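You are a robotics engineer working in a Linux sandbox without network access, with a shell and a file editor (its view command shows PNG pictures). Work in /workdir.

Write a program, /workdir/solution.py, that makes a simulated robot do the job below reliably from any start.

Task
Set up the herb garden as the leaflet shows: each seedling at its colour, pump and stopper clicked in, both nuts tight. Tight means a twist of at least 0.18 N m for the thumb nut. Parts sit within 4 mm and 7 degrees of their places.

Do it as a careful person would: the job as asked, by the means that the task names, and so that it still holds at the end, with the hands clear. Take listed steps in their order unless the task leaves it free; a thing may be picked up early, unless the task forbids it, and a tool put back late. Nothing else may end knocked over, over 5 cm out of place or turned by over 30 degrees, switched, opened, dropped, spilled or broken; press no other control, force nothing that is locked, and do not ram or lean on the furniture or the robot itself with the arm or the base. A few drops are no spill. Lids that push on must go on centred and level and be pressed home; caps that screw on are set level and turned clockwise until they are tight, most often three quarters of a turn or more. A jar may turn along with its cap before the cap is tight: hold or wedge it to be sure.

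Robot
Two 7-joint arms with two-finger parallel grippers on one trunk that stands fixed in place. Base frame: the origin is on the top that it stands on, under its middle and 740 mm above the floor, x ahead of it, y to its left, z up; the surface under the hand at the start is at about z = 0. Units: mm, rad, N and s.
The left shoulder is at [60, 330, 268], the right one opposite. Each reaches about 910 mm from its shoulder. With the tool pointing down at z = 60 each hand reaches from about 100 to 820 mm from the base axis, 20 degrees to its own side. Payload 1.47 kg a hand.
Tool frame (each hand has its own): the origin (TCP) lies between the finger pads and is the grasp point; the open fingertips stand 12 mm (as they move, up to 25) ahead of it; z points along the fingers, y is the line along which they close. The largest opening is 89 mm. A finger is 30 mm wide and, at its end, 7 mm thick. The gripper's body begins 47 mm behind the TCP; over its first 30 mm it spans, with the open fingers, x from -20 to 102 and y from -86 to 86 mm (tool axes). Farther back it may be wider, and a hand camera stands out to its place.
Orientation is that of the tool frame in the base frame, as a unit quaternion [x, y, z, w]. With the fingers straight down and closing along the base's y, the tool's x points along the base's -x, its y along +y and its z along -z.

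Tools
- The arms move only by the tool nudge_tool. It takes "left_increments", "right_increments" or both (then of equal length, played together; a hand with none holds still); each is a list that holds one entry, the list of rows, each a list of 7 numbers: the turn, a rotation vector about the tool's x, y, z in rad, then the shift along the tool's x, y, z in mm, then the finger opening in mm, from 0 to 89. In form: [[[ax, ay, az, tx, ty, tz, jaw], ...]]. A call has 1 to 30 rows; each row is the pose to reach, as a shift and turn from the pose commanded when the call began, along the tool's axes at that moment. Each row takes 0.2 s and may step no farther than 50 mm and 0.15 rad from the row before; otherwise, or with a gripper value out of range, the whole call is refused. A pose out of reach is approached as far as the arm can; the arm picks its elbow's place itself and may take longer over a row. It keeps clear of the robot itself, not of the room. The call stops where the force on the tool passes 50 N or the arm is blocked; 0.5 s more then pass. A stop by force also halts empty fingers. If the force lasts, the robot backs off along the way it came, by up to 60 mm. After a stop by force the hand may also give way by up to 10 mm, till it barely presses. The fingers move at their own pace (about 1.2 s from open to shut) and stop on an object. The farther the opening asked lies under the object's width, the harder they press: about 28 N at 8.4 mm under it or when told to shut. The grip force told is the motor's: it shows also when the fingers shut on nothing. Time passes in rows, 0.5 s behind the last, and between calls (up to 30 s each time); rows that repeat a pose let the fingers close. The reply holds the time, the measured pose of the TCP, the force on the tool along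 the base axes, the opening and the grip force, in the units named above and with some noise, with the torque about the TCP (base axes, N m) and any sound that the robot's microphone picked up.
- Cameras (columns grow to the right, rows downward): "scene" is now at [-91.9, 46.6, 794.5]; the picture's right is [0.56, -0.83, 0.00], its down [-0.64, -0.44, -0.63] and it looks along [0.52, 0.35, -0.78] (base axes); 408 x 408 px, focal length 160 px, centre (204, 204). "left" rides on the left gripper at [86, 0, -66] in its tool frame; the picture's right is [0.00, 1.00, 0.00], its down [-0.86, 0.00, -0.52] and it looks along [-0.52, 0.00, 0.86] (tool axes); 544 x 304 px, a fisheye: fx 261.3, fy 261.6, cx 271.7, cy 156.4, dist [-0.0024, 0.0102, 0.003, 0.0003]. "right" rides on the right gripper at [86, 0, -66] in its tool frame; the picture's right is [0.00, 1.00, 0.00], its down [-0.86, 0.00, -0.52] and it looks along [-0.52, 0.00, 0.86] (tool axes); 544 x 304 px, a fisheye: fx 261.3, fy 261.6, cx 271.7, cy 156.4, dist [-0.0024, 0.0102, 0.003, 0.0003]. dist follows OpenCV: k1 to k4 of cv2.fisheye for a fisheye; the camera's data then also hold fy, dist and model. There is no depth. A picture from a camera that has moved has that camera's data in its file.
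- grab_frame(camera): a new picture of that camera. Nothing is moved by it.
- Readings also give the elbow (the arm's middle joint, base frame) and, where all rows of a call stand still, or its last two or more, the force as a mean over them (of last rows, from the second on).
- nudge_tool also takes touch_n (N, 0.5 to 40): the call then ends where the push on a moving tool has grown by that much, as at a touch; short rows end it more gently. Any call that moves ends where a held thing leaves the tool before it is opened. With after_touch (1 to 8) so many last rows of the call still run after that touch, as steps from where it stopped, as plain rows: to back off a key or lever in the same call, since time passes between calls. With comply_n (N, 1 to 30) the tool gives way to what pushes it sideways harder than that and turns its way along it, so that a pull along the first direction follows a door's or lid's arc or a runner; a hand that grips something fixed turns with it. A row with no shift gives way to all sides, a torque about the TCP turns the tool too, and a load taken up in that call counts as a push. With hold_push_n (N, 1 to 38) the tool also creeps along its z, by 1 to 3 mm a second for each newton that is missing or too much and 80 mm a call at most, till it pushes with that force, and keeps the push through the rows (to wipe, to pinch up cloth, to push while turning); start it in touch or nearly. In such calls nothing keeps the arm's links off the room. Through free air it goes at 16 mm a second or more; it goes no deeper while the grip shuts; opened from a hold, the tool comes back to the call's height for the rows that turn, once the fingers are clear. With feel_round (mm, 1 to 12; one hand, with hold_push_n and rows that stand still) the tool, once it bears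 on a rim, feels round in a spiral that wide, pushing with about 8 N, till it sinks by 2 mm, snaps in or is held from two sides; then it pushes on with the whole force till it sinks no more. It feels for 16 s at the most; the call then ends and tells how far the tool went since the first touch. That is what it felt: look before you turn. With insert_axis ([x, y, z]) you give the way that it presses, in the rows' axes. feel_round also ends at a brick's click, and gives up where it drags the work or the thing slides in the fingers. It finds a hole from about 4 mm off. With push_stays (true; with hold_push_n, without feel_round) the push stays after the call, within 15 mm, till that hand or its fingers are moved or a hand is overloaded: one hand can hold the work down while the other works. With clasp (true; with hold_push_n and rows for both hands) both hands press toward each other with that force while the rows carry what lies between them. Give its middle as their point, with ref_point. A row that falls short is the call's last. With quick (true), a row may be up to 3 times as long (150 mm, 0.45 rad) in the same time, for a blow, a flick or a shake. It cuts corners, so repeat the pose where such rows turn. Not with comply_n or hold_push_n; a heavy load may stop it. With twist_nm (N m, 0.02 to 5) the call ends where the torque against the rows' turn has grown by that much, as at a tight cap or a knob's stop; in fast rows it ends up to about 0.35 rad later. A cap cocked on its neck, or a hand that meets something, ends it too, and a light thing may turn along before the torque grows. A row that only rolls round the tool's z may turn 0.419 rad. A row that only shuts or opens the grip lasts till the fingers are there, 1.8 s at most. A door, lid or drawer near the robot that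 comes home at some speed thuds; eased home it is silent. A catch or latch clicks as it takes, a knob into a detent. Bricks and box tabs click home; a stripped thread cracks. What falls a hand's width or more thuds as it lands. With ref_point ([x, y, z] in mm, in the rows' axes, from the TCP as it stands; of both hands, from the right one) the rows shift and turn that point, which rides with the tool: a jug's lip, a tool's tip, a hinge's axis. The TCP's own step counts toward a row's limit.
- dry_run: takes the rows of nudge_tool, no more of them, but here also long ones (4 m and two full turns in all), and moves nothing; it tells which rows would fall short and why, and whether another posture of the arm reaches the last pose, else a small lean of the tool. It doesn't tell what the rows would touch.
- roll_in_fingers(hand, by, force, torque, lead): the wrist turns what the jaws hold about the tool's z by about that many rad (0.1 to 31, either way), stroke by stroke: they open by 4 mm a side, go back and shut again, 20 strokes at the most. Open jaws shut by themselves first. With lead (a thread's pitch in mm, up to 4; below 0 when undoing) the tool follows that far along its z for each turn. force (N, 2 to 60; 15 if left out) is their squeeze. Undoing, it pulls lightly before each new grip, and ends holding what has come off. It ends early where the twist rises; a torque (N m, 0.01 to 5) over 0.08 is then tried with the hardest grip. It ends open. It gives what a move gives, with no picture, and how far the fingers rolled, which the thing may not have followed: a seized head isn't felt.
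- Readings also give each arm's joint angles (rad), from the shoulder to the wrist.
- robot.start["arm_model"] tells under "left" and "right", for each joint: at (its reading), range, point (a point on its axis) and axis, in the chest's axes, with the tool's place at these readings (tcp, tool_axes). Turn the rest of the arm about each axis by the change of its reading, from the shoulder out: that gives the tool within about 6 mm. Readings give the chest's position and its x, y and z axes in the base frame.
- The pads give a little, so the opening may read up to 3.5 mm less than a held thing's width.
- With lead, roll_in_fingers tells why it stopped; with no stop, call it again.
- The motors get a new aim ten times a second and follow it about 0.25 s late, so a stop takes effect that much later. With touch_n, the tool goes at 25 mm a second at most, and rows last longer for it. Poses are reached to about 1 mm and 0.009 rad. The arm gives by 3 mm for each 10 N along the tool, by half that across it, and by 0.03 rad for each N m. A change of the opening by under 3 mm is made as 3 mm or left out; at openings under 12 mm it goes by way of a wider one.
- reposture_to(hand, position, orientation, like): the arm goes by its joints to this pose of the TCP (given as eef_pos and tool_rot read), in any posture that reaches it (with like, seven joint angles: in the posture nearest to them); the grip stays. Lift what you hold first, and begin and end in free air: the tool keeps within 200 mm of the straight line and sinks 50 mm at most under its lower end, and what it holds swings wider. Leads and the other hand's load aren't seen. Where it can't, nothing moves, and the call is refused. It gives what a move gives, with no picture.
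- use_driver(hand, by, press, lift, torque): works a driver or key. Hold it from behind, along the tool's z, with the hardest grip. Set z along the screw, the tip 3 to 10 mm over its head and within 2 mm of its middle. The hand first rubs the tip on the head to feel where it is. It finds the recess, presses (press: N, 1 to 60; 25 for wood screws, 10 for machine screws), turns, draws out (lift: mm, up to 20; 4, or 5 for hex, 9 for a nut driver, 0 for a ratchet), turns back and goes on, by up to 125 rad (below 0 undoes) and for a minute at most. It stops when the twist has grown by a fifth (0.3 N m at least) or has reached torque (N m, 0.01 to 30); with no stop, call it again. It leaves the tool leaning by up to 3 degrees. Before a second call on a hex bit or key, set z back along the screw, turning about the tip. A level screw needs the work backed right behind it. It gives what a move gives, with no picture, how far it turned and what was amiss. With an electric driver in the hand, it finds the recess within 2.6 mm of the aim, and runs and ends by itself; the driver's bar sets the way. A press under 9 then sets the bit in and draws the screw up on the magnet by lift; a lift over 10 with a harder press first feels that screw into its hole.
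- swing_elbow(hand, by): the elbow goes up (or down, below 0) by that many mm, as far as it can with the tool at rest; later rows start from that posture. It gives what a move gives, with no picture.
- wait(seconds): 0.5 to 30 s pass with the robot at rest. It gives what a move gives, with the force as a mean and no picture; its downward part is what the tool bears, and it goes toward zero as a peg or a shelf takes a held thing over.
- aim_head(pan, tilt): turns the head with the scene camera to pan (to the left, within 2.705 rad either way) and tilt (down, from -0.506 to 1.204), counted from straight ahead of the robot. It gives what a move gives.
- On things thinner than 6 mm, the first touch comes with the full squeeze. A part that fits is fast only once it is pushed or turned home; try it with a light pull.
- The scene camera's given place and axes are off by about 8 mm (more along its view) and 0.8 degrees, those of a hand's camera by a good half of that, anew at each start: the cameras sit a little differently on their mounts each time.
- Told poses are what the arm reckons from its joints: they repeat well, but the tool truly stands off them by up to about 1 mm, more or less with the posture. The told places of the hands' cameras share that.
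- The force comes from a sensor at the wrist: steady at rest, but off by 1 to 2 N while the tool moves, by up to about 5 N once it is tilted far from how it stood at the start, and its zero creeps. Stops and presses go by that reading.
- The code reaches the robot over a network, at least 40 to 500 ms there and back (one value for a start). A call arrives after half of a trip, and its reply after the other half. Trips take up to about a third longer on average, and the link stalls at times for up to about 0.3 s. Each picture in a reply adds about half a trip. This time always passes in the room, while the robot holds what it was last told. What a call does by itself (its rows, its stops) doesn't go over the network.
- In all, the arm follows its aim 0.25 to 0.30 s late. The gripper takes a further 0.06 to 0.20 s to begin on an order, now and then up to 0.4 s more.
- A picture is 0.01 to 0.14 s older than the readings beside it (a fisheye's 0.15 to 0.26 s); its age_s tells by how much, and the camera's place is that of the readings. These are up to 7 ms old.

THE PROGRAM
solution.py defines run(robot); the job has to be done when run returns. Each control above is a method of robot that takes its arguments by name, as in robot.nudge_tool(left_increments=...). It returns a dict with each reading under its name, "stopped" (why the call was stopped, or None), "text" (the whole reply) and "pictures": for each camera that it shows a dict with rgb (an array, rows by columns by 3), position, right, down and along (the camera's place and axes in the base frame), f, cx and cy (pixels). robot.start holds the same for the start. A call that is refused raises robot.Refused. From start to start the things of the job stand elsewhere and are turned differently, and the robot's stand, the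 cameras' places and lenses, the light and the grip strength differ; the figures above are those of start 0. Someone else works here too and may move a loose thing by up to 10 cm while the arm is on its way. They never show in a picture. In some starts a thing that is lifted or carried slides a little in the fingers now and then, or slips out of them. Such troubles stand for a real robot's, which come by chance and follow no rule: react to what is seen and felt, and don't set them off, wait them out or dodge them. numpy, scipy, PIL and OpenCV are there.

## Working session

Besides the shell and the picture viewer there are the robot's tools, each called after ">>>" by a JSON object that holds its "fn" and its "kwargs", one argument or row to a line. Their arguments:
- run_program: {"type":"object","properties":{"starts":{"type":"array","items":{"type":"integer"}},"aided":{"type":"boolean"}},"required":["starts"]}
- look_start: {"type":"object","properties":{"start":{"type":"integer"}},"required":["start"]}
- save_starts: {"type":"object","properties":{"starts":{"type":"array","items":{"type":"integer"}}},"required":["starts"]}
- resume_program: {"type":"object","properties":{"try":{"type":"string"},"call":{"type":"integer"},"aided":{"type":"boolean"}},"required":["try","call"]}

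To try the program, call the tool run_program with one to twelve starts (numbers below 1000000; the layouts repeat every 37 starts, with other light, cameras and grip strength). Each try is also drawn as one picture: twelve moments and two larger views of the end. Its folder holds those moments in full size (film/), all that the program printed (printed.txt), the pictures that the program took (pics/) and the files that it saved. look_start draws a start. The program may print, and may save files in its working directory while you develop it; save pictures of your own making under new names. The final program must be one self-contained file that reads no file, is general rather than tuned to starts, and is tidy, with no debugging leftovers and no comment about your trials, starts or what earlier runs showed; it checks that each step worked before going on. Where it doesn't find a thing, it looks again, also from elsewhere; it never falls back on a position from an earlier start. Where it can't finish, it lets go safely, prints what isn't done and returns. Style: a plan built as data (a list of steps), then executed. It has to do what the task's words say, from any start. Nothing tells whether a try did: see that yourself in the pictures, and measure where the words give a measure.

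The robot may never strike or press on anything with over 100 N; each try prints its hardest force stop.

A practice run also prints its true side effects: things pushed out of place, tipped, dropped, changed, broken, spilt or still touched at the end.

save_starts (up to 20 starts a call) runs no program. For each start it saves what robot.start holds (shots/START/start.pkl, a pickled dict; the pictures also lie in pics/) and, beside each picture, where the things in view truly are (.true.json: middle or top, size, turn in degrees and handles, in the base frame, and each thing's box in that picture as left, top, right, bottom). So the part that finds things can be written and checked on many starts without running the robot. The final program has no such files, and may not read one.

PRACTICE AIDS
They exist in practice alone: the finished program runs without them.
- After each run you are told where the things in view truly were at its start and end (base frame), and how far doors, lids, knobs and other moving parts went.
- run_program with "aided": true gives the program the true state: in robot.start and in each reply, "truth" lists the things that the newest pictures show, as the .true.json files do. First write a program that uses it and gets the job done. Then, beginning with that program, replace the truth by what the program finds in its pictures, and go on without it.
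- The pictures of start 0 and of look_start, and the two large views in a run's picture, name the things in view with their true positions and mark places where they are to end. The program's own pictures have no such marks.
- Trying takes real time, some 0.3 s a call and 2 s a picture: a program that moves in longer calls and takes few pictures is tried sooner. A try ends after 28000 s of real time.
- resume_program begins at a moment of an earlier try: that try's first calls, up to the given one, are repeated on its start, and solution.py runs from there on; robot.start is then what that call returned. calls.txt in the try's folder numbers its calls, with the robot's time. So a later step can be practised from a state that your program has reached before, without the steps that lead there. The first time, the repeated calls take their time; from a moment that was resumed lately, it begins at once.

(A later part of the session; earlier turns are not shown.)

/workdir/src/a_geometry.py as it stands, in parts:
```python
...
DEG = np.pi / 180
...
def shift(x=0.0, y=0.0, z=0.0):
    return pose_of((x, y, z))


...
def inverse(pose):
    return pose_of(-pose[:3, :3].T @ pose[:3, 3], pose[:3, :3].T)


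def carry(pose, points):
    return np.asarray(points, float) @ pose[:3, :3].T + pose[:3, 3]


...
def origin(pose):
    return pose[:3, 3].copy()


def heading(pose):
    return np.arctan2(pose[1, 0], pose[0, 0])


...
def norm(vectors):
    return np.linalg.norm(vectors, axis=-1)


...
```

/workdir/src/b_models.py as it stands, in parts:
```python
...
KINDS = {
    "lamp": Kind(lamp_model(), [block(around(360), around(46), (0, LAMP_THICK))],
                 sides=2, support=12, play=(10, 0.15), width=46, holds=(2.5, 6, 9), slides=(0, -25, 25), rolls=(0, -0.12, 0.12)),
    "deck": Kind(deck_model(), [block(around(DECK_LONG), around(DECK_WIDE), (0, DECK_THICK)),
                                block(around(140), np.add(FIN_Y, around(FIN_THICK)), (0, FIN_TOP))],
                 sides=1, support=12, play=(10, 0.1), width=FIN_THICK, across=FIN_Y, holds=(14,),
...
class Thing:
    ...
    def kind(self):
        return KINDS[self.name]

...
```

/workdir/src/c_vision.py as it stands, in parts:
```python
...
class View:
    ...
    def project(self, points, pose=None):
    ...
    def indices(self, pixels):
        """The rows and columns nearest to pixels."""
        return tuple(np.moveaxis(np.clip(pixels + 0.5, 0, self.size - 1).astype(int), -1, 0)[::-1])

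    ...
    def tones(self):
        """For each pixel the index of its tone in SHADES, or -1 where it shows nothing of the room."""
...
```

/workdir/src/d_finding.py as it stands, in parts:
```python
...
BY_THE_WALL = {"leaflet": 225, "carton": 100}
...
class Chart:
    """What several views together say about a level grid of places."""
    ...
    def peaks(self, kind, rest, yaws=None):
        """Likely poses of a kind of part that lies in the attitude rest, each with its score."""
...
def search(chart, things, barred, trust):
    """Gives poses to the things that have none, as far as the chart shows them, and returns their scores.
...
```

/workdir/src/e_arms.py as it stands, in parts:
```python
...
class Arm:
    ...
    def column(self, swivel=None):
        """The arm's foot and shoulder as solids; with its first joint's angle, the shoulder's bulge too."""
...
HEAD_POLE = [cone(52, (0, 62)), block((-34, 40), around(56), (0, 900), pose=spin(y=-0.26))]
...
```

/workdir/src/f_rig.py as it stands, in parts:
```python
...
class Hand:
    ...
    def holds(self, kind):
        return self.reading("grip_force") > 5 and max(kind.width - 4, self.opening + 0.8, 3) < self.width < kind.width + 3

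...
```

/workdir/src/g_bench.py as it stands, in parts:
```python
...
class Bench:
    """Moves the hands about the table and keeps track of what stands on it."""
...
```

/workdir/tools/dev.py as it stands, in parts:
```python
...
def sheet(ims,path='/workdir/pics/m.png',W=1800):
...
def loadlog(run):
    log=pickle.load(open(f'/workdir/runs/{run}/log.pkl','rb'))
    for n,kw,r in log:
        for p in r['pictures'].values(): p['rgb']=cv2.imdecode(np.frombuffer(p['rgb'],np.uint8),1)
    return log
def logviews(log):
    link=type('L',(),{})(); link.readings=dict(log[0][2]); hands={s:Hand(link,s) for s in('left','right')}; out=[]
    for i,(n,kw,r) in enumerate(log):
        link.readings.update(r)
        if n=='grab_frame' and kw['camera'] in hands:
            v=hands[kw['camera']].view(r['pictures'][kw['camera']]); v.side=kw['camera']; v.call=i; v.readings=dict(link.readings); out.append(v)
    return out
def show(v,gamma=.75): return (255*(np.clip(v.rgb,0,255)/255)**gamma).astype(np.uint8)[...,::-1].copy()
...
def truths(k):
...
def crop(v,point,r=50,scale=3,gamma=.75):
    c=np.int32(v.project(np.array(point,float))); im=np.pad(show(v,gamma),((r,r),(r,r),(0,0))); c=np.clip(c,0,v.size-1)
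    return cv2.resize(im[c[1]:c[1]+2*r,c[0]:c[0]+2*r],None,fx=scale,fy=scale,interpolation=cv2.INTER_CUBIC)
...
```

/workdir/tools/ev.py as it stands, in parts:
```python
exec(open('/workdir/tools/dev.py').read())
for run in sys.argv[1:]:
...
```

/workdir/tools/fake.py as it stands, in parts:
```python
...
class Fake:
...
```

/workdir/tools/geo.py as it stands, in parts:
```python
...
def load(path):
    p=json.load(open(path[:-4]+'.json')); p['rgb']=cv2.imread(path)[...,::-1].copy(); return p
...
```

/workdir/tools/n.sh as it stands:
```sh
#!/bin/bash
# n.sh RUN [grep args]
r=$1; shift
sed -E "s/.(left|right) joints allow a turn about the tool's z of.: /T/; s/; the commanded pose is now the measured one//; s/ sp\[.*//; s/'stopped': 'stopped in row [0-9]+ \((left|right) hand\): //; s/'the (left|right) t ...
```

```bash
cd /workdir; tools/n.sh 021_start3 -E "STEP|dipped|slid|levelled|press|eased|rolled|lowered|felt|touched|TROUBLE" | cut -c1-170 | awk 'NR<=70'
```

```text
  89   173 STEP pump
 117   254 lowered left p[235.7 -134.0 31.3] F[0.9 0.7 -0.3] M[0.05 0.12 0.13] w33.5 g24.4 off[-0.1 0.1 -0.0] 
 144   311 lowered left p[181.6 178.6 51.8] F[-0.1 -0.2 -0.1] M[0.04 0.04 0.02] w33.5 g25.1 off[-0.3 0.4 1.3] 
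 145   313 press left p[181.8 178.3 51.7] F[-2.0 2.4 9.8] M[0.15 0.13 0.03] w33.5 g24.9 off[0.0 0.0 1.2] False
 146   315 press left p[181.7 177.7 51.5] F[-4.6 5.8 23.5] M[0.31 0.24 0.05] w33.5 g24.9 off[0.0 0.0 1.0] False
 147   316 press left p[181.5 177.8 50.2] F[-4.7 5.4 28.2] M[0.24 0.19 0.04] w33.5 g25.7 off[0.0 0.0 -0.3] True
 148   318 eased left p[181.4 177.7 50.2] F[0.7 2.7 1.2] M[0.08 0.05 0.04] w33.5 g24.9 
 152   325 STEP deck
 178   377 dipped left p[228.3 17.1 122.4] F[0.2 0.0 -1.5] M[-0.09 0.03 0.01] w11.9 g28.2 off[-0.4 0.5 0.1] 
 179   379 slid left p[231.0 25.5 122.2] F[0.3 -1.9 -1.9] M[-0.09 0.08 -0.05] w12.4 g27.8 off[0.2 -0.4 -0.1] 
 180   381 levelled left p[227.4 21.3 106.1] F[0.1 -0.5 -0.4] M[-0.11 -0.12 0.01] w11.9 g27.7 off[0.2 0.1 -0.2] 
 184   388 lowered left p[226.6 20.6 101.7] F[-0.1 0.2 -1.3] M[-0.10 -0.02 0.01] w11.9 g28.2 off[-0.5 0.1 -0.1] 
 195   406 STEP stopper
 217   452 lowered left p[180.8 182.9 98.4] F[0.0 0.0 0.4] M[0.01 0.01 0.01] w8.1 g28.2 off[0.4 -0.6 1.1] 
 218   454 press left p[181.3 182.9 98.3] F[-2.4 0.9 8.1] M[0.07 0.12 0.02] w8.1 g28.0 off[0.0 0.0 1.0] False
 219   455 press left p[181.4 182.5 98.0] F[-2.7 4.6 18.2] M[0.20 0.16 0.02] w8.1 g28.0 off[0.0 0.0 0.7] False
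 220   457 press left p[181.3 182.2 97.1] F[-5.6 4.4 24.0] M[0.20 0.22 0.01] w8.1 g27.2 off[0.0 0.0 -0.2] True
 221   459 eased left p[181.3 182.8 97.2] F[-0.6 -2.0 0.0] M[-0.04 0.07 0.01] w8.1 g27.8 
 225   466 STEP basket
 254   531 STEP basket
 280   585 STEP basket
 305   636 STEP basket
 330   685 STEP basil
 353   736 lowered right p[290.7 -2.0 106.1] F[0.2 -0.4 0.3] M[0.05 0.02 0.00] w32.4 g14.9 off[-0.3 0.2 -0.4] 
 357   742 STEP thyme
 381   797 lowered right p[262.3 49.3 107.2] F[0.4 -0.3 0.4] M[0.03 0.04 -0.01] w32.4 g17.4 off[-0.1 0.4 -1.2] 
 385   804 STEP mint
 407   854 lowered right p[230.5 95.8 105.8] F[0.0 -0.8 0.6] M[0.07 0.02 0.01] w32.4 g17.6 off[-0.2 0.4 0.9] 
 411   861 STEP sage
 441   929 lowered left p[202.7 143.4 107.1] F[0.7 0.0 -0.4] M[0.06 0.09 0.03] w32.4 g17.9 off[0.1 -0.0 0.1] 
 445   936 STEP post
 469   992 lowered left p[324.5 -60.4 189.1] F[0.3 -0.2 -0.3] M[-0.10 0.16 0.00] w15.9 g23.1 off[0.3 -0.5 0.2] 
 471   995 lowered left p[324.4 -60.1 189.1] F[0.4 -0.7 0.0] M[-0.14 0.14 0.00] w15.9 g23.4 off[0.2 -0.2 0.2] 
 475  1002 STEP post
 500  1059 lowered left p[159.1 219.2 191.4] F[0.3 0.0 -0.3] M[0.06 0.17 0.03] w15.9 g25.1 off[-0.2 -0.4 0.1] 
 503  1064 lowered left p[159.0 219.5 191.1] F[0.2 0.7 -0.6] M[0.12 0.22 0.02] w15.9 g25.1 off[-0.3 -0.1 -0.2] 
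 513  1081 STEP lamp
 548  1158 lowered right p[242.1 81.3 220.5] F[0.0 -0.4 -2.1] M[0.05 0.04 0.01] w46.4 g26.5 off[0.9 0.1 -1.3] 
 553  1167 STEP nut
 584  1232 lowered left p[324.9 -61.5 243.9] F[0.8 0.4 0.3] M[-0.01 0.13 0.01] w27.5 g26.6 off[-0.3 0.0 -0.2] 
 594  1304 rolled left p[324.0 -60.4 244.6] F[0.8 0.5 -0.4] M[-0.05 0.10 0.02] w42.1 g0.0 off {'fingers rolled': 14.992, 'strokes': 6}
 595  1367 rolled left p[324.7 -59.3 241.7] F[0.8 0.5 -0.6] M[-0.06 0.10 0.01] w42.1 g0.0 off {'fingers rolled': 14.992, 'strokes': 6}
 596  1414 rolled left p[323.9 -60.9 240.1] F[0.9 0.2 -0.4] M[-0.01 0.11 0.01] w42.4 g0.0 off {'stopped': 'the twist at the wrist rose to the torque asked for', 'fingers 
 599  1419 STEP nut
 622  1472 lowered right p[446.5 -221.5 29.9] F[0.1 -0.9 0.2] M[0.12 0.03 0.00] w27.3 g23.2 off[-0.0 -0.3 0.1] 
 656  1539 lowered left p[156.6 221.4 243.4] F[0.3 0.6 -0.2] M[-0.08 0.08 0.01] w27.3 g24.5 off[-0.3 0.1 -0.6] 
 666  1611 rolled left p[157.6 220.8 244.6] F[0.5 0.2 -0.7] M[-0.02 0.06 0.01] w41.3 g0.0 off {'fingers rolled': 14.992, 'strokes': 6}
 667  1674 rolled left p[156.4 222.0 241.8] F[0.8 0.3 -0.9] M[-0.02 0.09 0.01] w41.3 g0.0 off {'fingers rolled': 14.992, 'strokes': 6}
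 668  1711 rolled left p[156.1 221.9 239.8] F[0.7 0.1 -0.8] M[0.01 0.09 0.02] w41.6 g0.2 off {'stopped': 'the twist at the wrist rose to the torque asked for', 'fingers r
```

```bash
cd /workdir; cat > /tmp/a.py <<'E'
exec(open('/workdir/tools/dev.py').read())
log=loadlog('021_start1'); V=logviews(log); print(len(V))
T=truths(1)
for n,P,t in T: print(n,origin(P),t['tilt'])
m=[P for n,P,t in T if n=='mint'][0]
ims=[]
for v in V:
    p=v.project(carry(m,(0,0,50)))
    if v.holds(p): 
        im=crop(v,carry(m,(0,0,50)),40,3); cv2.putText(im,str(v.call),(2,14),0,.5,(255,255,255)); ims.append(im)
        i=v.indices(p); print(v.call,v.side,v.gains,v.rgb[i],v.tones[i])
sheet(ims,W=1500)
E
python3 /tmp/a.py
```

```text
20
tank [135. 178.   0.] 0
deck [417. 460.  14.] 0
basket [ 226.  -413.     0.5] 0
basil [ 302. -305.    4.] 0
basket [ 407.  -410.     0.5] 0
thyme [ 109. -223.    0.] 0
basket [256.  -13.    0.5] 0
mint [ 445. -287.    0.] 0
basket [ 400.  -206.     0.5] 0
sage [ 181. -236.    0.] 0
post [ 97. 562.   6.] 0
post [151. 529.   6.] 0
lamp [397.  90.  14.] 0
pump [ 130.37 -144.16   17.  ] 90
nut [ 331.  -150.     0.5] 0
nut [ 400.  -128.     0.5] 0Traceback (most recent call last):
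  File "/tmp/a.py", line 11, in <module>
    i=v.indices(p); print(v.call,v.side,v.gains,v.rgb[i],v.tones[i])
                                        ^^^^^^^
AttributeError: 'View' object has no attribute 'gains'
```

View /workdir/pics/m.png

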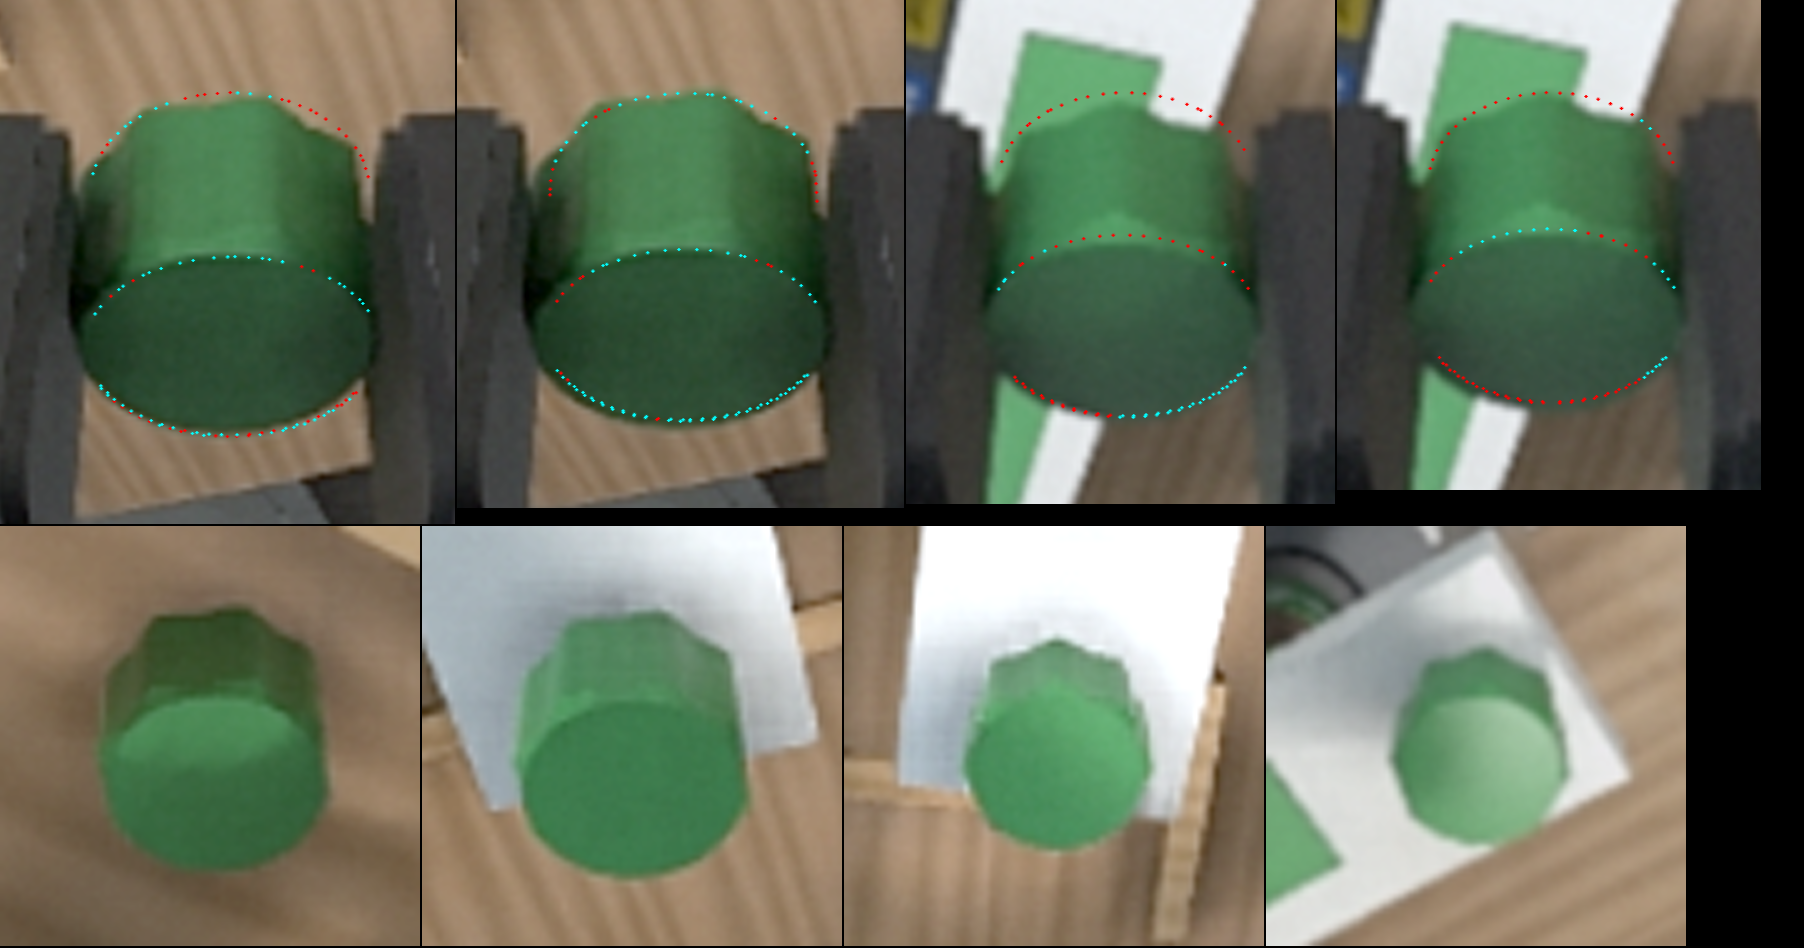

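```bash
cd /workdir; sed -i 's/v.gains,//; s/^for n,P,t in T: print.*//' /tmp/a.py; python3 /tmp/a.py
```

```text
20
7 left [43.28 46.83 66.7 ] 6
17 right [60.64 65.72 47.31] 0
23 left [105.94  91.34  70.08] -1
28 right [38.91 35.8  39.67] 6
35 right [43.66 44.64 31.88] 0
38 right [40.22 36.65 22.82] 0
41 right [42.03 52.13 30.85] 4
56 left [29.62 26.31 19.63] 3
67 right [40.91 47.41 29.66] 4
71 right [66.6  84.75 53.38] 4
75 right [51.49 60.75 39.72] 4
94 left [46.44 39.83 34.58] 3
104 right [53.34 79.2  45.23] 4
115 right [33.51 27.08 19.97] 3
```

View /workdir/pics/m.png

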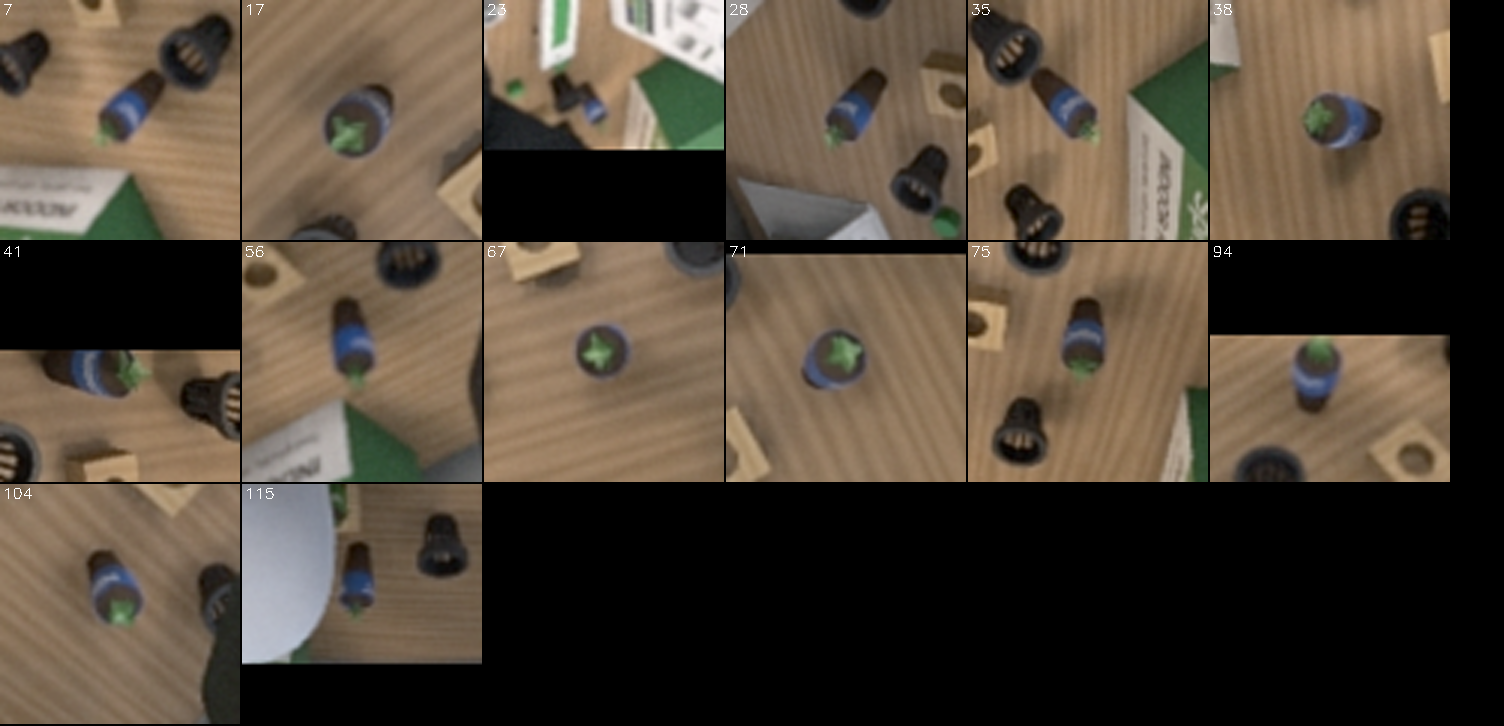

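```bash
cd /workdir; cat > /tmp/a.py <<'E'
exec(open('/workdir/tools/dev.py').read()); exec(open('/workdir/tools/fake.py').read()); import time,resource
log=loadlog('021_start1'); V=logviews(log)
for N in (6,9):
    f=Fake(1); f.start=log[0][2]; b=Bench(f); t0=time.time()
    barred = HEAD_POLE + [solid for hand in b.hands for solid in hand.arm.column()]
    ch=Chart(V[:N],b.wall,*b.area,4.0)
    pk=sorted(ch.peaks(KINDS['mint'],shift(z=2)),key=lambda x:-x[0])[:3]; print([(round(s,2),origin(p)) for s,p in pk])
    sc=search(ch,b.things,barred,lambda p:1/(1+(abs(carry(inverse(b.wall),p)[1]-b.middle-100)/700)**4))
    for t in b.things: print(t.name,None if t.pose is None else (origin(t.pose).round(),round(heading(t.pose)/DEG),round(sc[t],2)),end='; ')
    print(time.time()-t0,resource.getrusage(0).ru_maxrss/1024)
print(b.wall)
E
python3 /tmp/a.py; grep -h -A12 -i carton shots/1/pics/*scene*.true.json | head -40 | tr -d ' \n'
```

```text
[(np.float64(0.12), array([ 446.  , -285.89,    2.  ])), (np.float64(0.1), array([474.  ,  94.11,   2.  ])), (np.float64(0.09), array([498.  , -77.89,   2.  ]))]
lamp (array([400.,  81.,  -4.]), 87, np.float64(0.28)); deck (array([420., 468.,   2.]), 8, np.float64(0.43)); tank (array([134., 186.,   0.]), 2, np.float64(0.3)); carton (array([ 608., -554.,    0.]), 2, np.float32(0.19)); leaflet (array([471., -22.,   0.]), 6, np.float32(0.09)); stopper (array([172., -53.,   0.]), 51, np.float64(0.42)); sage (array([ 192., -235.,    2.]), 0, np.float64(0.36)); mint (array([ 448., -285.,    2.]), 0, np.float64(0.12)); thyme (array([ 120., -222.,    2.]), 0, np.float64(0.13)); basil (array([ 301., -306.,    2.]), 0, np.float64(0.48)); basket (array([ 405., -208.,    0.]), 0, np.float32(0.58)); basket (array([255., -17.,   0.]), 0, np.float32(0.54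)); basket (array([ 411., -406.,    0.]), 0, np.float32(0.68)); basket (array([ 227., -414.,    0.]), 0, np.float32(0.58)); pump (array([ 107., -120.,   17.]), 91, np.float64(0.16)); nut (array([ 328., -151.,    0.]), 0, np.float64(0.52)); nut (array([ 394., -130.,    0.]), 0, np.float64(0.4)); post (array([169., 526.,   6.]), 59, np.float64(0.73)); post (array([111., -74.,   6.]), 20, np.float64(0.24)); 11.695820331573486 357.69140625
[(np.float64(0.1), array([ 442.  , -285.89,    2.  ])), (np.float64(0.08), array([502.  , -77.89,   2.  ])), (np.float64(0.07), array([482.  , 102.11,   2.  ]))]
lamp (array([397.,  82.,   1.]), 87, np.float64(0.33)); deck (array([419., 468.,   1.]), 8, np.float64(0.48)); tank (array([133., 174.,   0.]), -3, np.float64(0.25)); carton (array([ 608., -552.,    0.]), 2, np.float32(0.19)); leaflet (array([471.,   2.,   0.]), 6, np.float32(0.09)); stopper (array([176., -66.,   0.]), 62, np.float64(0.48)); sage (array([ 182., -236.,    2.]), 0, np.float64(0.25)); mint (array([ 442., -288.,    2.]), 0, np.float64(0.1)); thyme (array([ 117., -225.,    2.]), 0, np.float64(0.2)); basil (array([ 301., -305.,    2.]), 0, np.float64(0.54)); basket (array([ 405., -209.,    0.]), 0, np.float32(0.58)); basket (array([254., -17.,   0.]), 0, np.float32(0.55)); basket (array([ 404., -409.,    0.]), 0, np.float32(0.66)); basket (array([ 236., -408.,    0.]), 0, np.float32(0.51)); pump (array([247., 124.,  17.]), -95, np.float64(0.14)); nut (array([ 330., -155.,    0.]), 0, np.float64(0.51)); nut (array([ 398., -134.,    0.]), 0, np.float64(0.48)); post (array([ 92., 559.,   6.]), 56, np.float64(0.52)); post (array([143., 534.,   6.]), 9, np.float64(0.3)); 12.839173555374146 567.8203125
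[[  1.   0.   0. 710.]
 [  0.   1.   0.   0.]
 [  0.   0.   1.   0.]
 [  0.   0.   0.   1.]]
```

```bash
cd /workdir; cat > /tmp/a.py <<'E'
exec(open('/workdir/tools/dev.py').read())
log=loadlog('021_start1'); V=logviews(log)
pal=np.array([(60,110,160),(255,255,255),(128,128,128),(0,0,0),(0,200,0),(0,230,230),(255,60,0),(200,0,200),(0,0,255),(0,40,90),(90,0,90)],np.uint8)
ims=[]
for v in V[:6]: ims+= [show(v,1),pal[v.tones]]
sheet(ims,W=1100*2)
E
python3 /tmp/a.py; ls runs/*/log.pkl | wc -l;  ls runs/*/cache.txt old_caches/* | tr '\n' ' '
```

```text
33
old_caches/016_start2.txt old_caches/016_start23.txt old_caches/016_start3.txt old_caches/016_start6.txt runs/016_start2/cache.txt runs/016_start23/cache.txt runs/016_start3/cache.txt runs/016_start6/cache.txt runs/018_start10/cache.txt runs/018_start15/cache.txt runs/018_start18/cache.txt runs/018_start6/cache.txt runs/021_start3/cache.txt runs/021_start5/cache.txt runs/021_start7/cache.txt 
```

View /workdir/pics/m.png

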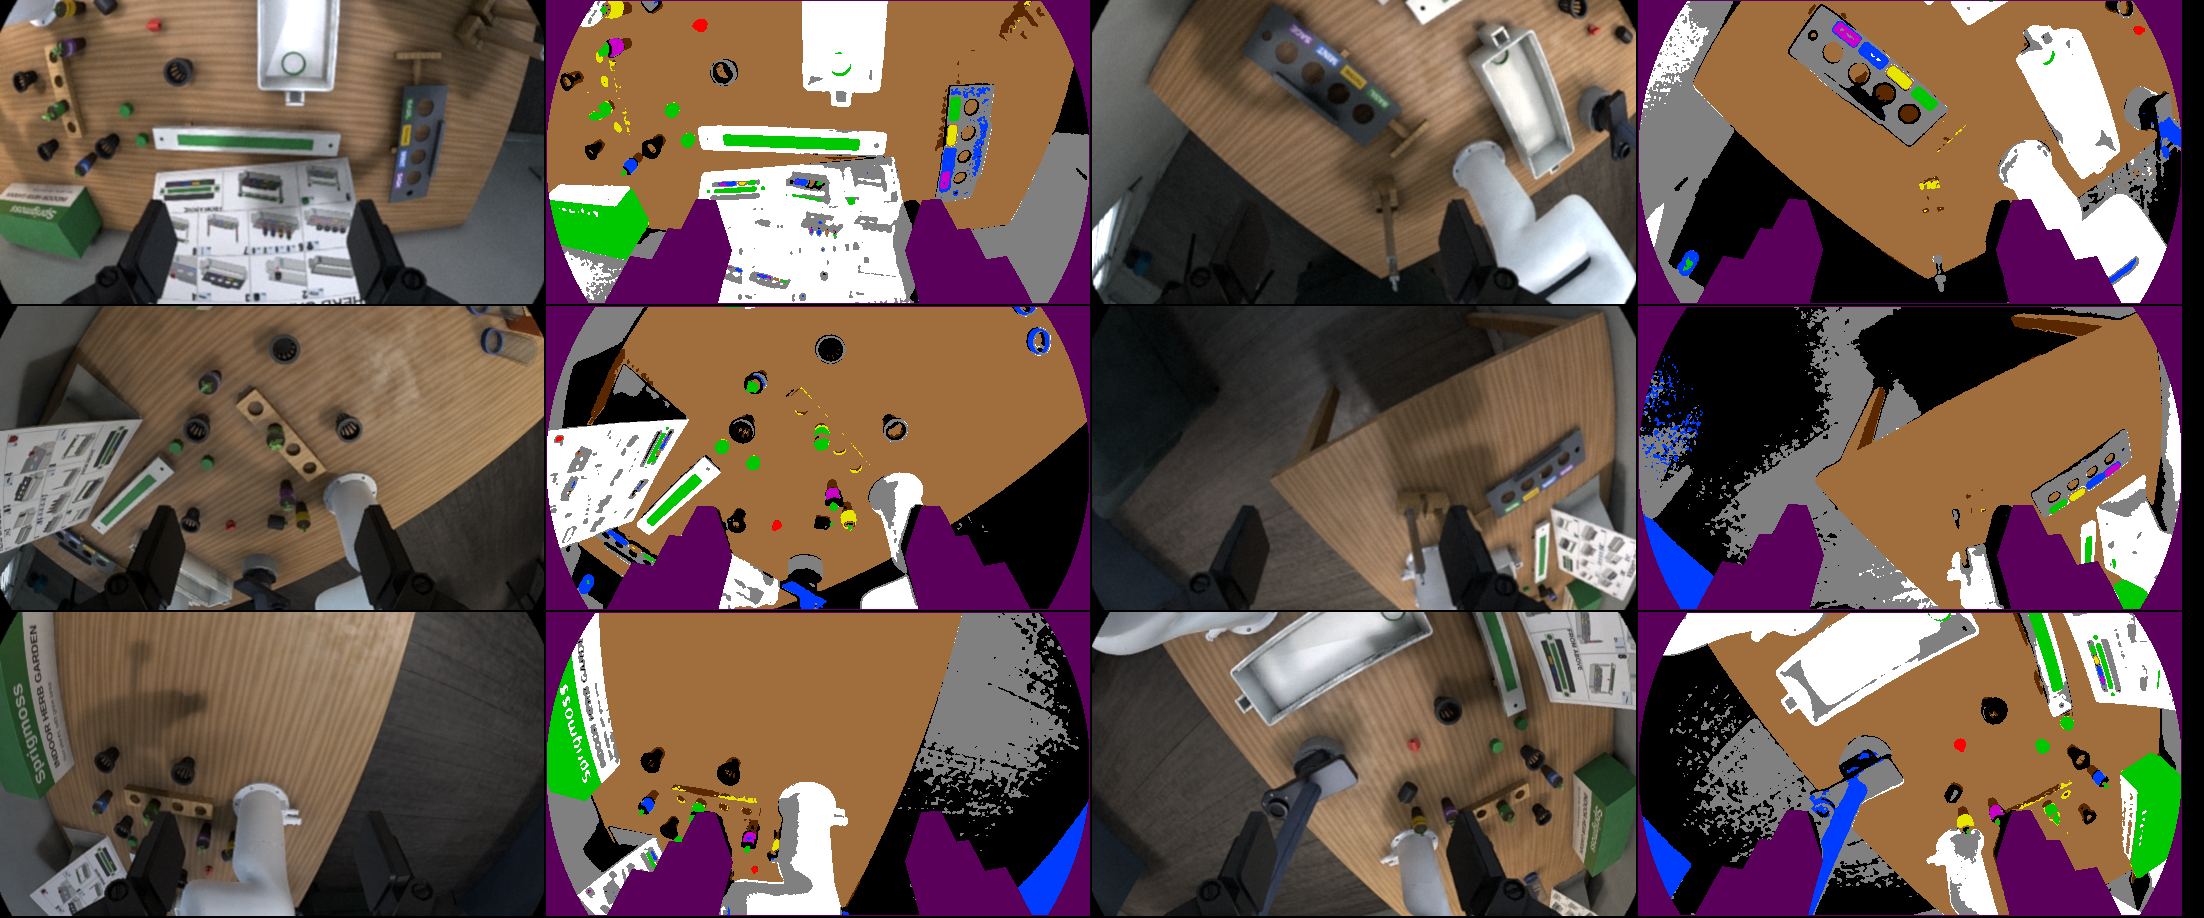

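```bash
cd /workdir; cat > /tmp/prep.py <<'E'
exec(open('/workdir/tools/dev.py').read())
os.makedirs('/workdir/surveys',exist_ok=True)
for f in sorted(glob.glob('/workdir/runs/*/log.pkl')):
    run=f.split('/')[-2]
    if os.path.exists(f'/workdir/surveys/{run}.pkl'): continue
    raw=pickle.load(open(f,'rb'))
    g=[i for i,(n,kw,r) in enumerate(raw) if n=='grab_frame']
    hs=[round(raw[i][2]['pictures'][raw[i][1]['camera']]['position'][2]) for i in g[:22]]
    print(run,len(raw),hs)
E
python3 /tmp/prep.py
```

```text
013_start0 21 [500, 499, 500, 500, 500, 500, 794]
013_start17 19 [500, 500, 498, 442, 498, 496, 782]
013_start23 21 [500, 500, 499, 500, 444, 498, 778]
013_start34 26 [502, 361, 500, 446, 501, 500, 774]
013_start35 20 [499, 501, 500, 500, 499, 500, 784]
013_start6 18 [500, 445, 501, 500, 500, 500, 785]
014_start37 88 [446, 445, 446, 445, 446, 446, 444, 444, 522, 520, 500, 500, 500, 521, 445, 446, 327, 281, 259, 371]
014_start43 21 [446, 444, 446, 444]
014_start51 65 [500, 444, 445, 445, 446, 447, 444, 445, 520, 521, 444, 444, 328, 258, 258, 327]
014_start57 83 [445, 446, 444, 446, 446, 445, 500, 446, 445, 444, 500, 519, 327, 282, 257, 370, 326, 282, 258, 370]
014_start60 1 []
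014_start64 64 [446, 446, 446, 446, 445, 447, 499, 445, 445, 326, 259, 258, 326, 308, 240, 239, 352]
014_start70 20 [445, 446, 446, 446]
014_start71 75 [445, 446, 500, 446, 447, 446, 446, 520, 446, 327, 282, 258, 326, 283, 215, 247, 282]
015_start23 139 [445, 446, 500, 445, 445, 445, 520, 446, 520, 500, 445, 446, 500, 520, 446, 445, 327, 258, 290, 326, 327, 290]
015_start6 138 [445, 446, 446, 445, 445, 520, 445, 447, 521, 520, 522, 500, 499, 500, 446, 447, 327, 282, 290, 359, 326, 259]
015_start70 17 [445, 446, 445]
016_start2 627 [445, 500, 445, 445, 445, 446, 445, 520, 445, 521, 500, 445, 327, 258, 258, 326, 327, 282, 259, 359, 236, 166]
016_start23 579 [445, 445, 500, 445, 446, 445, 446, 445, 521, 499, 445, 521, 327, 259, 289, 326, 327, 291, 258, 370, 170, 211]
016_start3 641 [444, 445, 446, 445, 445, 445, 521, 500, 446, 445, 520, 520, 499, 521, 446, 445, 520, 500, 521, 521, 327, 258]
016_start6 544 [445, 446, 446, 446, 445, 520, 520, 445, 521, 446, 444, 446, 326, 281, 291, 359, 328, 259, 259, 370, 275, 212]
017_start2 213 [418, 347, 345, 321, 387, 418, 350, 345, 321, 387, 292, 320, 249, 167, 365, 404, 212, 142, 376, 350, 351, 310]
017_start23 244 [407, 345, 341, 316, 340, 316, 337, 403, 335, 331, 308, 375, 397, 327, 397, 328, 411, 341, 397, 327, 412, 340]
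017_start6 175 [404, 345, 342, 316, 383, 446, 376, 359, 360, 360, 359, 359, 360, 404, 360, 446, 376, 446, 376, 445, 377, 446]
018_start10 638 [446, 500, 446, 445, 444, 446, 500, 520, 446, 327, 259, 258, 370, 328, 282, 259, 371, 266, 197, 213, 152, 240]
018_start15 591 [445, 445, 446, 445, 445, 445, 500, 519, 446, 326, 258, 281, 327, 327, 282, 259, 328, 273, 204, 122, 236, 166]
018_start18 138 [445, 500, 445, 446, 445, 446, 500, 446, 444, 445, 520, 445, 359, 258, 259, 327, 328, 259, 259, 370, 274, 204]
018_start6 334 [446, 446, 446, 445, 445, 520, 445, 521, 520, 445, 445, 445, 327, 282, 290, 358, 327, 260, 260, 371, 282, 211]
019_start18 528 []
020_start18 207 []
021_start1 125 [444, 445, 445, 444, 445, 445, 500, 444, 444, 445, 445, 520, 520, 499, 500, 520, 520, 499, 446, 445]
021_start3 676 [445, 445, 446, 446, 445, 446, 501, 446, 500, 326, 258, 259, 370, 327, 281, 259, 359, 187, 119, 210, 221, 151]
021_start5 696 [445, 444, 445, 445, 445, 446, 500, 520, 520, 327, 258, 258, 370, 328, 258, 259, 371, 189, 119, 223, 237, 167]
```

```bash
cd /workdir; cat > /tmp/prep.py <<'E'
exec(open('/workdir/tools/dev.py').read())
for f in sorted(glob.glob('/workdir/runs/*/log.pkl')):
    run=f.split('/')[-2]
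    if os.path.exists(f'/workdir/surveys/{run}.pkl') or run<'014' : continue
    raw=pickle.load(open(f,'rb'))
    g=[i for i,(n,kw,r) in enumerate(raw) if n=='grab_frame']
    hs=[raw[i][2]['pictures'][raw[i][1]['camera']]['position'][2] for i in g]
    n=next((i for i,h in enumerate(hs) if h<430),len(hs))
    if n<9: continue
    keep=[raw[0]]+[(a,kw,{**r,'pictures':r['pictures'] if a=='grab_frame' else {}}) for a,kw,r in raw[1:g[min(n+8,len(g))-1]+1]]
    pickle.dump((n,keep),open(f'/workdir/surveys/{run}.pkl','wb')); print(run,n)
E
python3 /tmp/prep.py | tr '\n' ' '
cat >> tools/dev.py <<'E'
def loadsurvey(run):
    n,log=pickle.load(open(f'/workdir/surveys/{run}.pkl','rb'))
    for _,kw,r in log:
        for p in r['pictures'].values(): p['rgb']=cv2.imdecode(np.frombuffer(p['rgb'],np.uint8),1)
    V=logviews(log); return log,V[:n],V[n:]
E
cat > tools/ev.py <<'E'
exec(open('/workdir/tools/dev.py').read()); exec(open('/workdir/tools/fake.py').read()); import time,resource
cv2.setNumThreads(1)
part,N=int(sys.argv[1]),int(sys.argv[2])
for f in sorted(glob.glob('/workdir/surveys/*.pkl'))[part::2]:
    run=os.path.basename(f)[:-4]; k=int(run.split('start')[1]); log,V,_=loadsurvey(run); V=V[:N]
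    f=Fake(k%37); f.start=log[0][2]; b=Bench(f); t0=time.time()
    barred = HEAD_POLE + [solid for hand in b.hands for solid in hand.arm.column()]
    sc=search(Chart(V,b.wall,*b.area,4.0),b.things,barred,lambda p:1/(1+(abs(carry(inverse(b.wall),p)[1]-b.middle-100)/700)**4)); T=truths(k); line=''
    for t in b.things:
        n,P=t.name,t.pose
        if P is None: line+=f' {n}:NONE'; continue
        tt=[norm((carry(Q,(0,0,t.kind.height/2))-t.middle)[:2]) for c,Q,_ in T if c==n]
        d=min(tt) if tt else 0
        line+=f' {n[:3]}{sc[t]*100:.0f}'+(f'!{d:.0f}' if d>15 else '')+('?' if len(tt)<t.kind.count and n not in BY_THE_WALL else '')
    print(run[1:].replace('_start','/'),line,round(time.time()-t0),flush=True)
print(resource.getrusage(0).ru_maxrss//1024,'MB')
E
export OMP_NUM_THREADS=1 OPENBLAS_NUM_THREADS=1; (python3 tools/ev.py 0 9 > /tmp/e0 & python3 tools/ev.py 1 9 > /tmp/e1; wait); cat /tmp/e0 /tmp/e1
```

```text
014_start37 16 014_start51 12 014_start57 12 014_start64 9 014_start71 9 015_start23 16 015_start6 16 016_start2 12 016_start23 12 016_start3 20 016_start6 12 018_start10 9 018_start15 9 018_start18 12 018_start6 12 021_start1 20 021_start3 9 021_start5 9 14/37  lam71 dec49 tan28 car18 lea28 sto84? sag53 min50 thy42 bas65 bas72 bas74 bas44 bas28!129 pum10!408 nut81 nut79 pos64 pos61 13
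14/57  lam70 dec56 tan40 car19 lea16 sto90? sag63 min59 thy39 bas66 bas83 bas65 bas81 bas46 pum66 nut93 nut71 pos68 pos62 13
14/71  lam51 dec57 tan29 car19 lea11 sto73? sag32 min59 thy32 bas58 bas75 bas68 bas68 bas68 pum71 nut79 nut86 pos84 pos79 12
15/6  lam63 dec42 tan33 car10 lea17 sto75? sag43 min47 thy26 bas66 bas75 bas68 bas71 bas75 pum77 nut81 nut83 pos43 pos36 11
16/23  lam70 dec68 tan11 car26 lea15 sto83? sag37 min49 thy45 bas74 bas82 bas80 bas66 bas68 pum74 nut77 nut77 pos67 pos28 12
16/6  lam71 dec42 tan39 car11 lea16 sto81? sag28 min44 thy22 bas54 bas69 bas64 bas58 bas62 pum71 nut82 nut77 pos27 pos23 11
18/15  lam28 dec54 tan30 car21 lea16 sto70? sag70 min46 thy27 bas61 bas76 bas74 bas72 bas70 pum79 nut90 nut74 pos71 pos59 12
18/6  lam72 dec45 tan35 car10 lea16 sto77? sag18 min42 thy11 bas56 bas65 bas66 bas63 bas67 pum71 nut73 nut75 pos34 pos31 12
21/3  lam65 dec50 tan39 car15 lea26 sto86? sag24 min46 thy39 bas66 bas60 bas76 bas57 bas56 pum65 nut83 nut85 pos32 pos27 12
722 MB
14/51  lam67 dec45 tan30 car31 lea12 sto85 sag57 min68 thy18 bas62 bas69 bas68 bas63 bas53 pum75 nut87 nut81 pos75? pos57!61? 12
14/64  lam37 dec51 tan24 car17 lea16 sto66? sag38 min53 thy23 bas56 bas75 bas71 bas63 bas57 pum69 nut69 nut59 pos54 pos54 13
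15/23  lam73 dec70 tan11 car25 lea17 sto82? sag35 min42 thy38 bas71 bas84 bas76 bas66 bas64 pum70 nut73 nut76 pos67 pos29 12
16/2  lam66 dec44 tan41 car15 lea19 sto69? sag55 min58 thy44 bas58 bas82 bas74 bas80 bas62 pum83 nut93 nut90 pos61 pos56 11
16/3  lam57 dec55 tan30 car14 lea16 sto90? sag27 min32 thy44 bas72 bas70 bas79 bas54 bas42 pum67 nut82 nut76 pos32 pos28 12
18/10  lam72 dec54 tan39 car24 lea15 sto84? sag58 min50 thy41 bas64 bas81 bas68 bas57 bas47 pum86 nut90 nut88 pos81 pos90 11
18/18  lam67 dec53 tan27 car24 lea14 sto77? sag27 min32 thy27 bas51 bas75 bas72 bas68 bas59 pum52 nut79 nut77 pos48 pos41 12
21/1  lam33 dec48 tan25 car19 lea9 sto48? sag25 min10 thy20 bas54 bas58 bas55 bas66 bas51 pum14!334 nut51 nut48 pos52 pos30 12
21/5  lam43 dec54 tan58 car13 lea21 sto56? sag25 min19 thy25 bas57 bas54 bas48 bas39 bas28 pum39 nut71 nut67 pos63 pos61 12
725 MB
```

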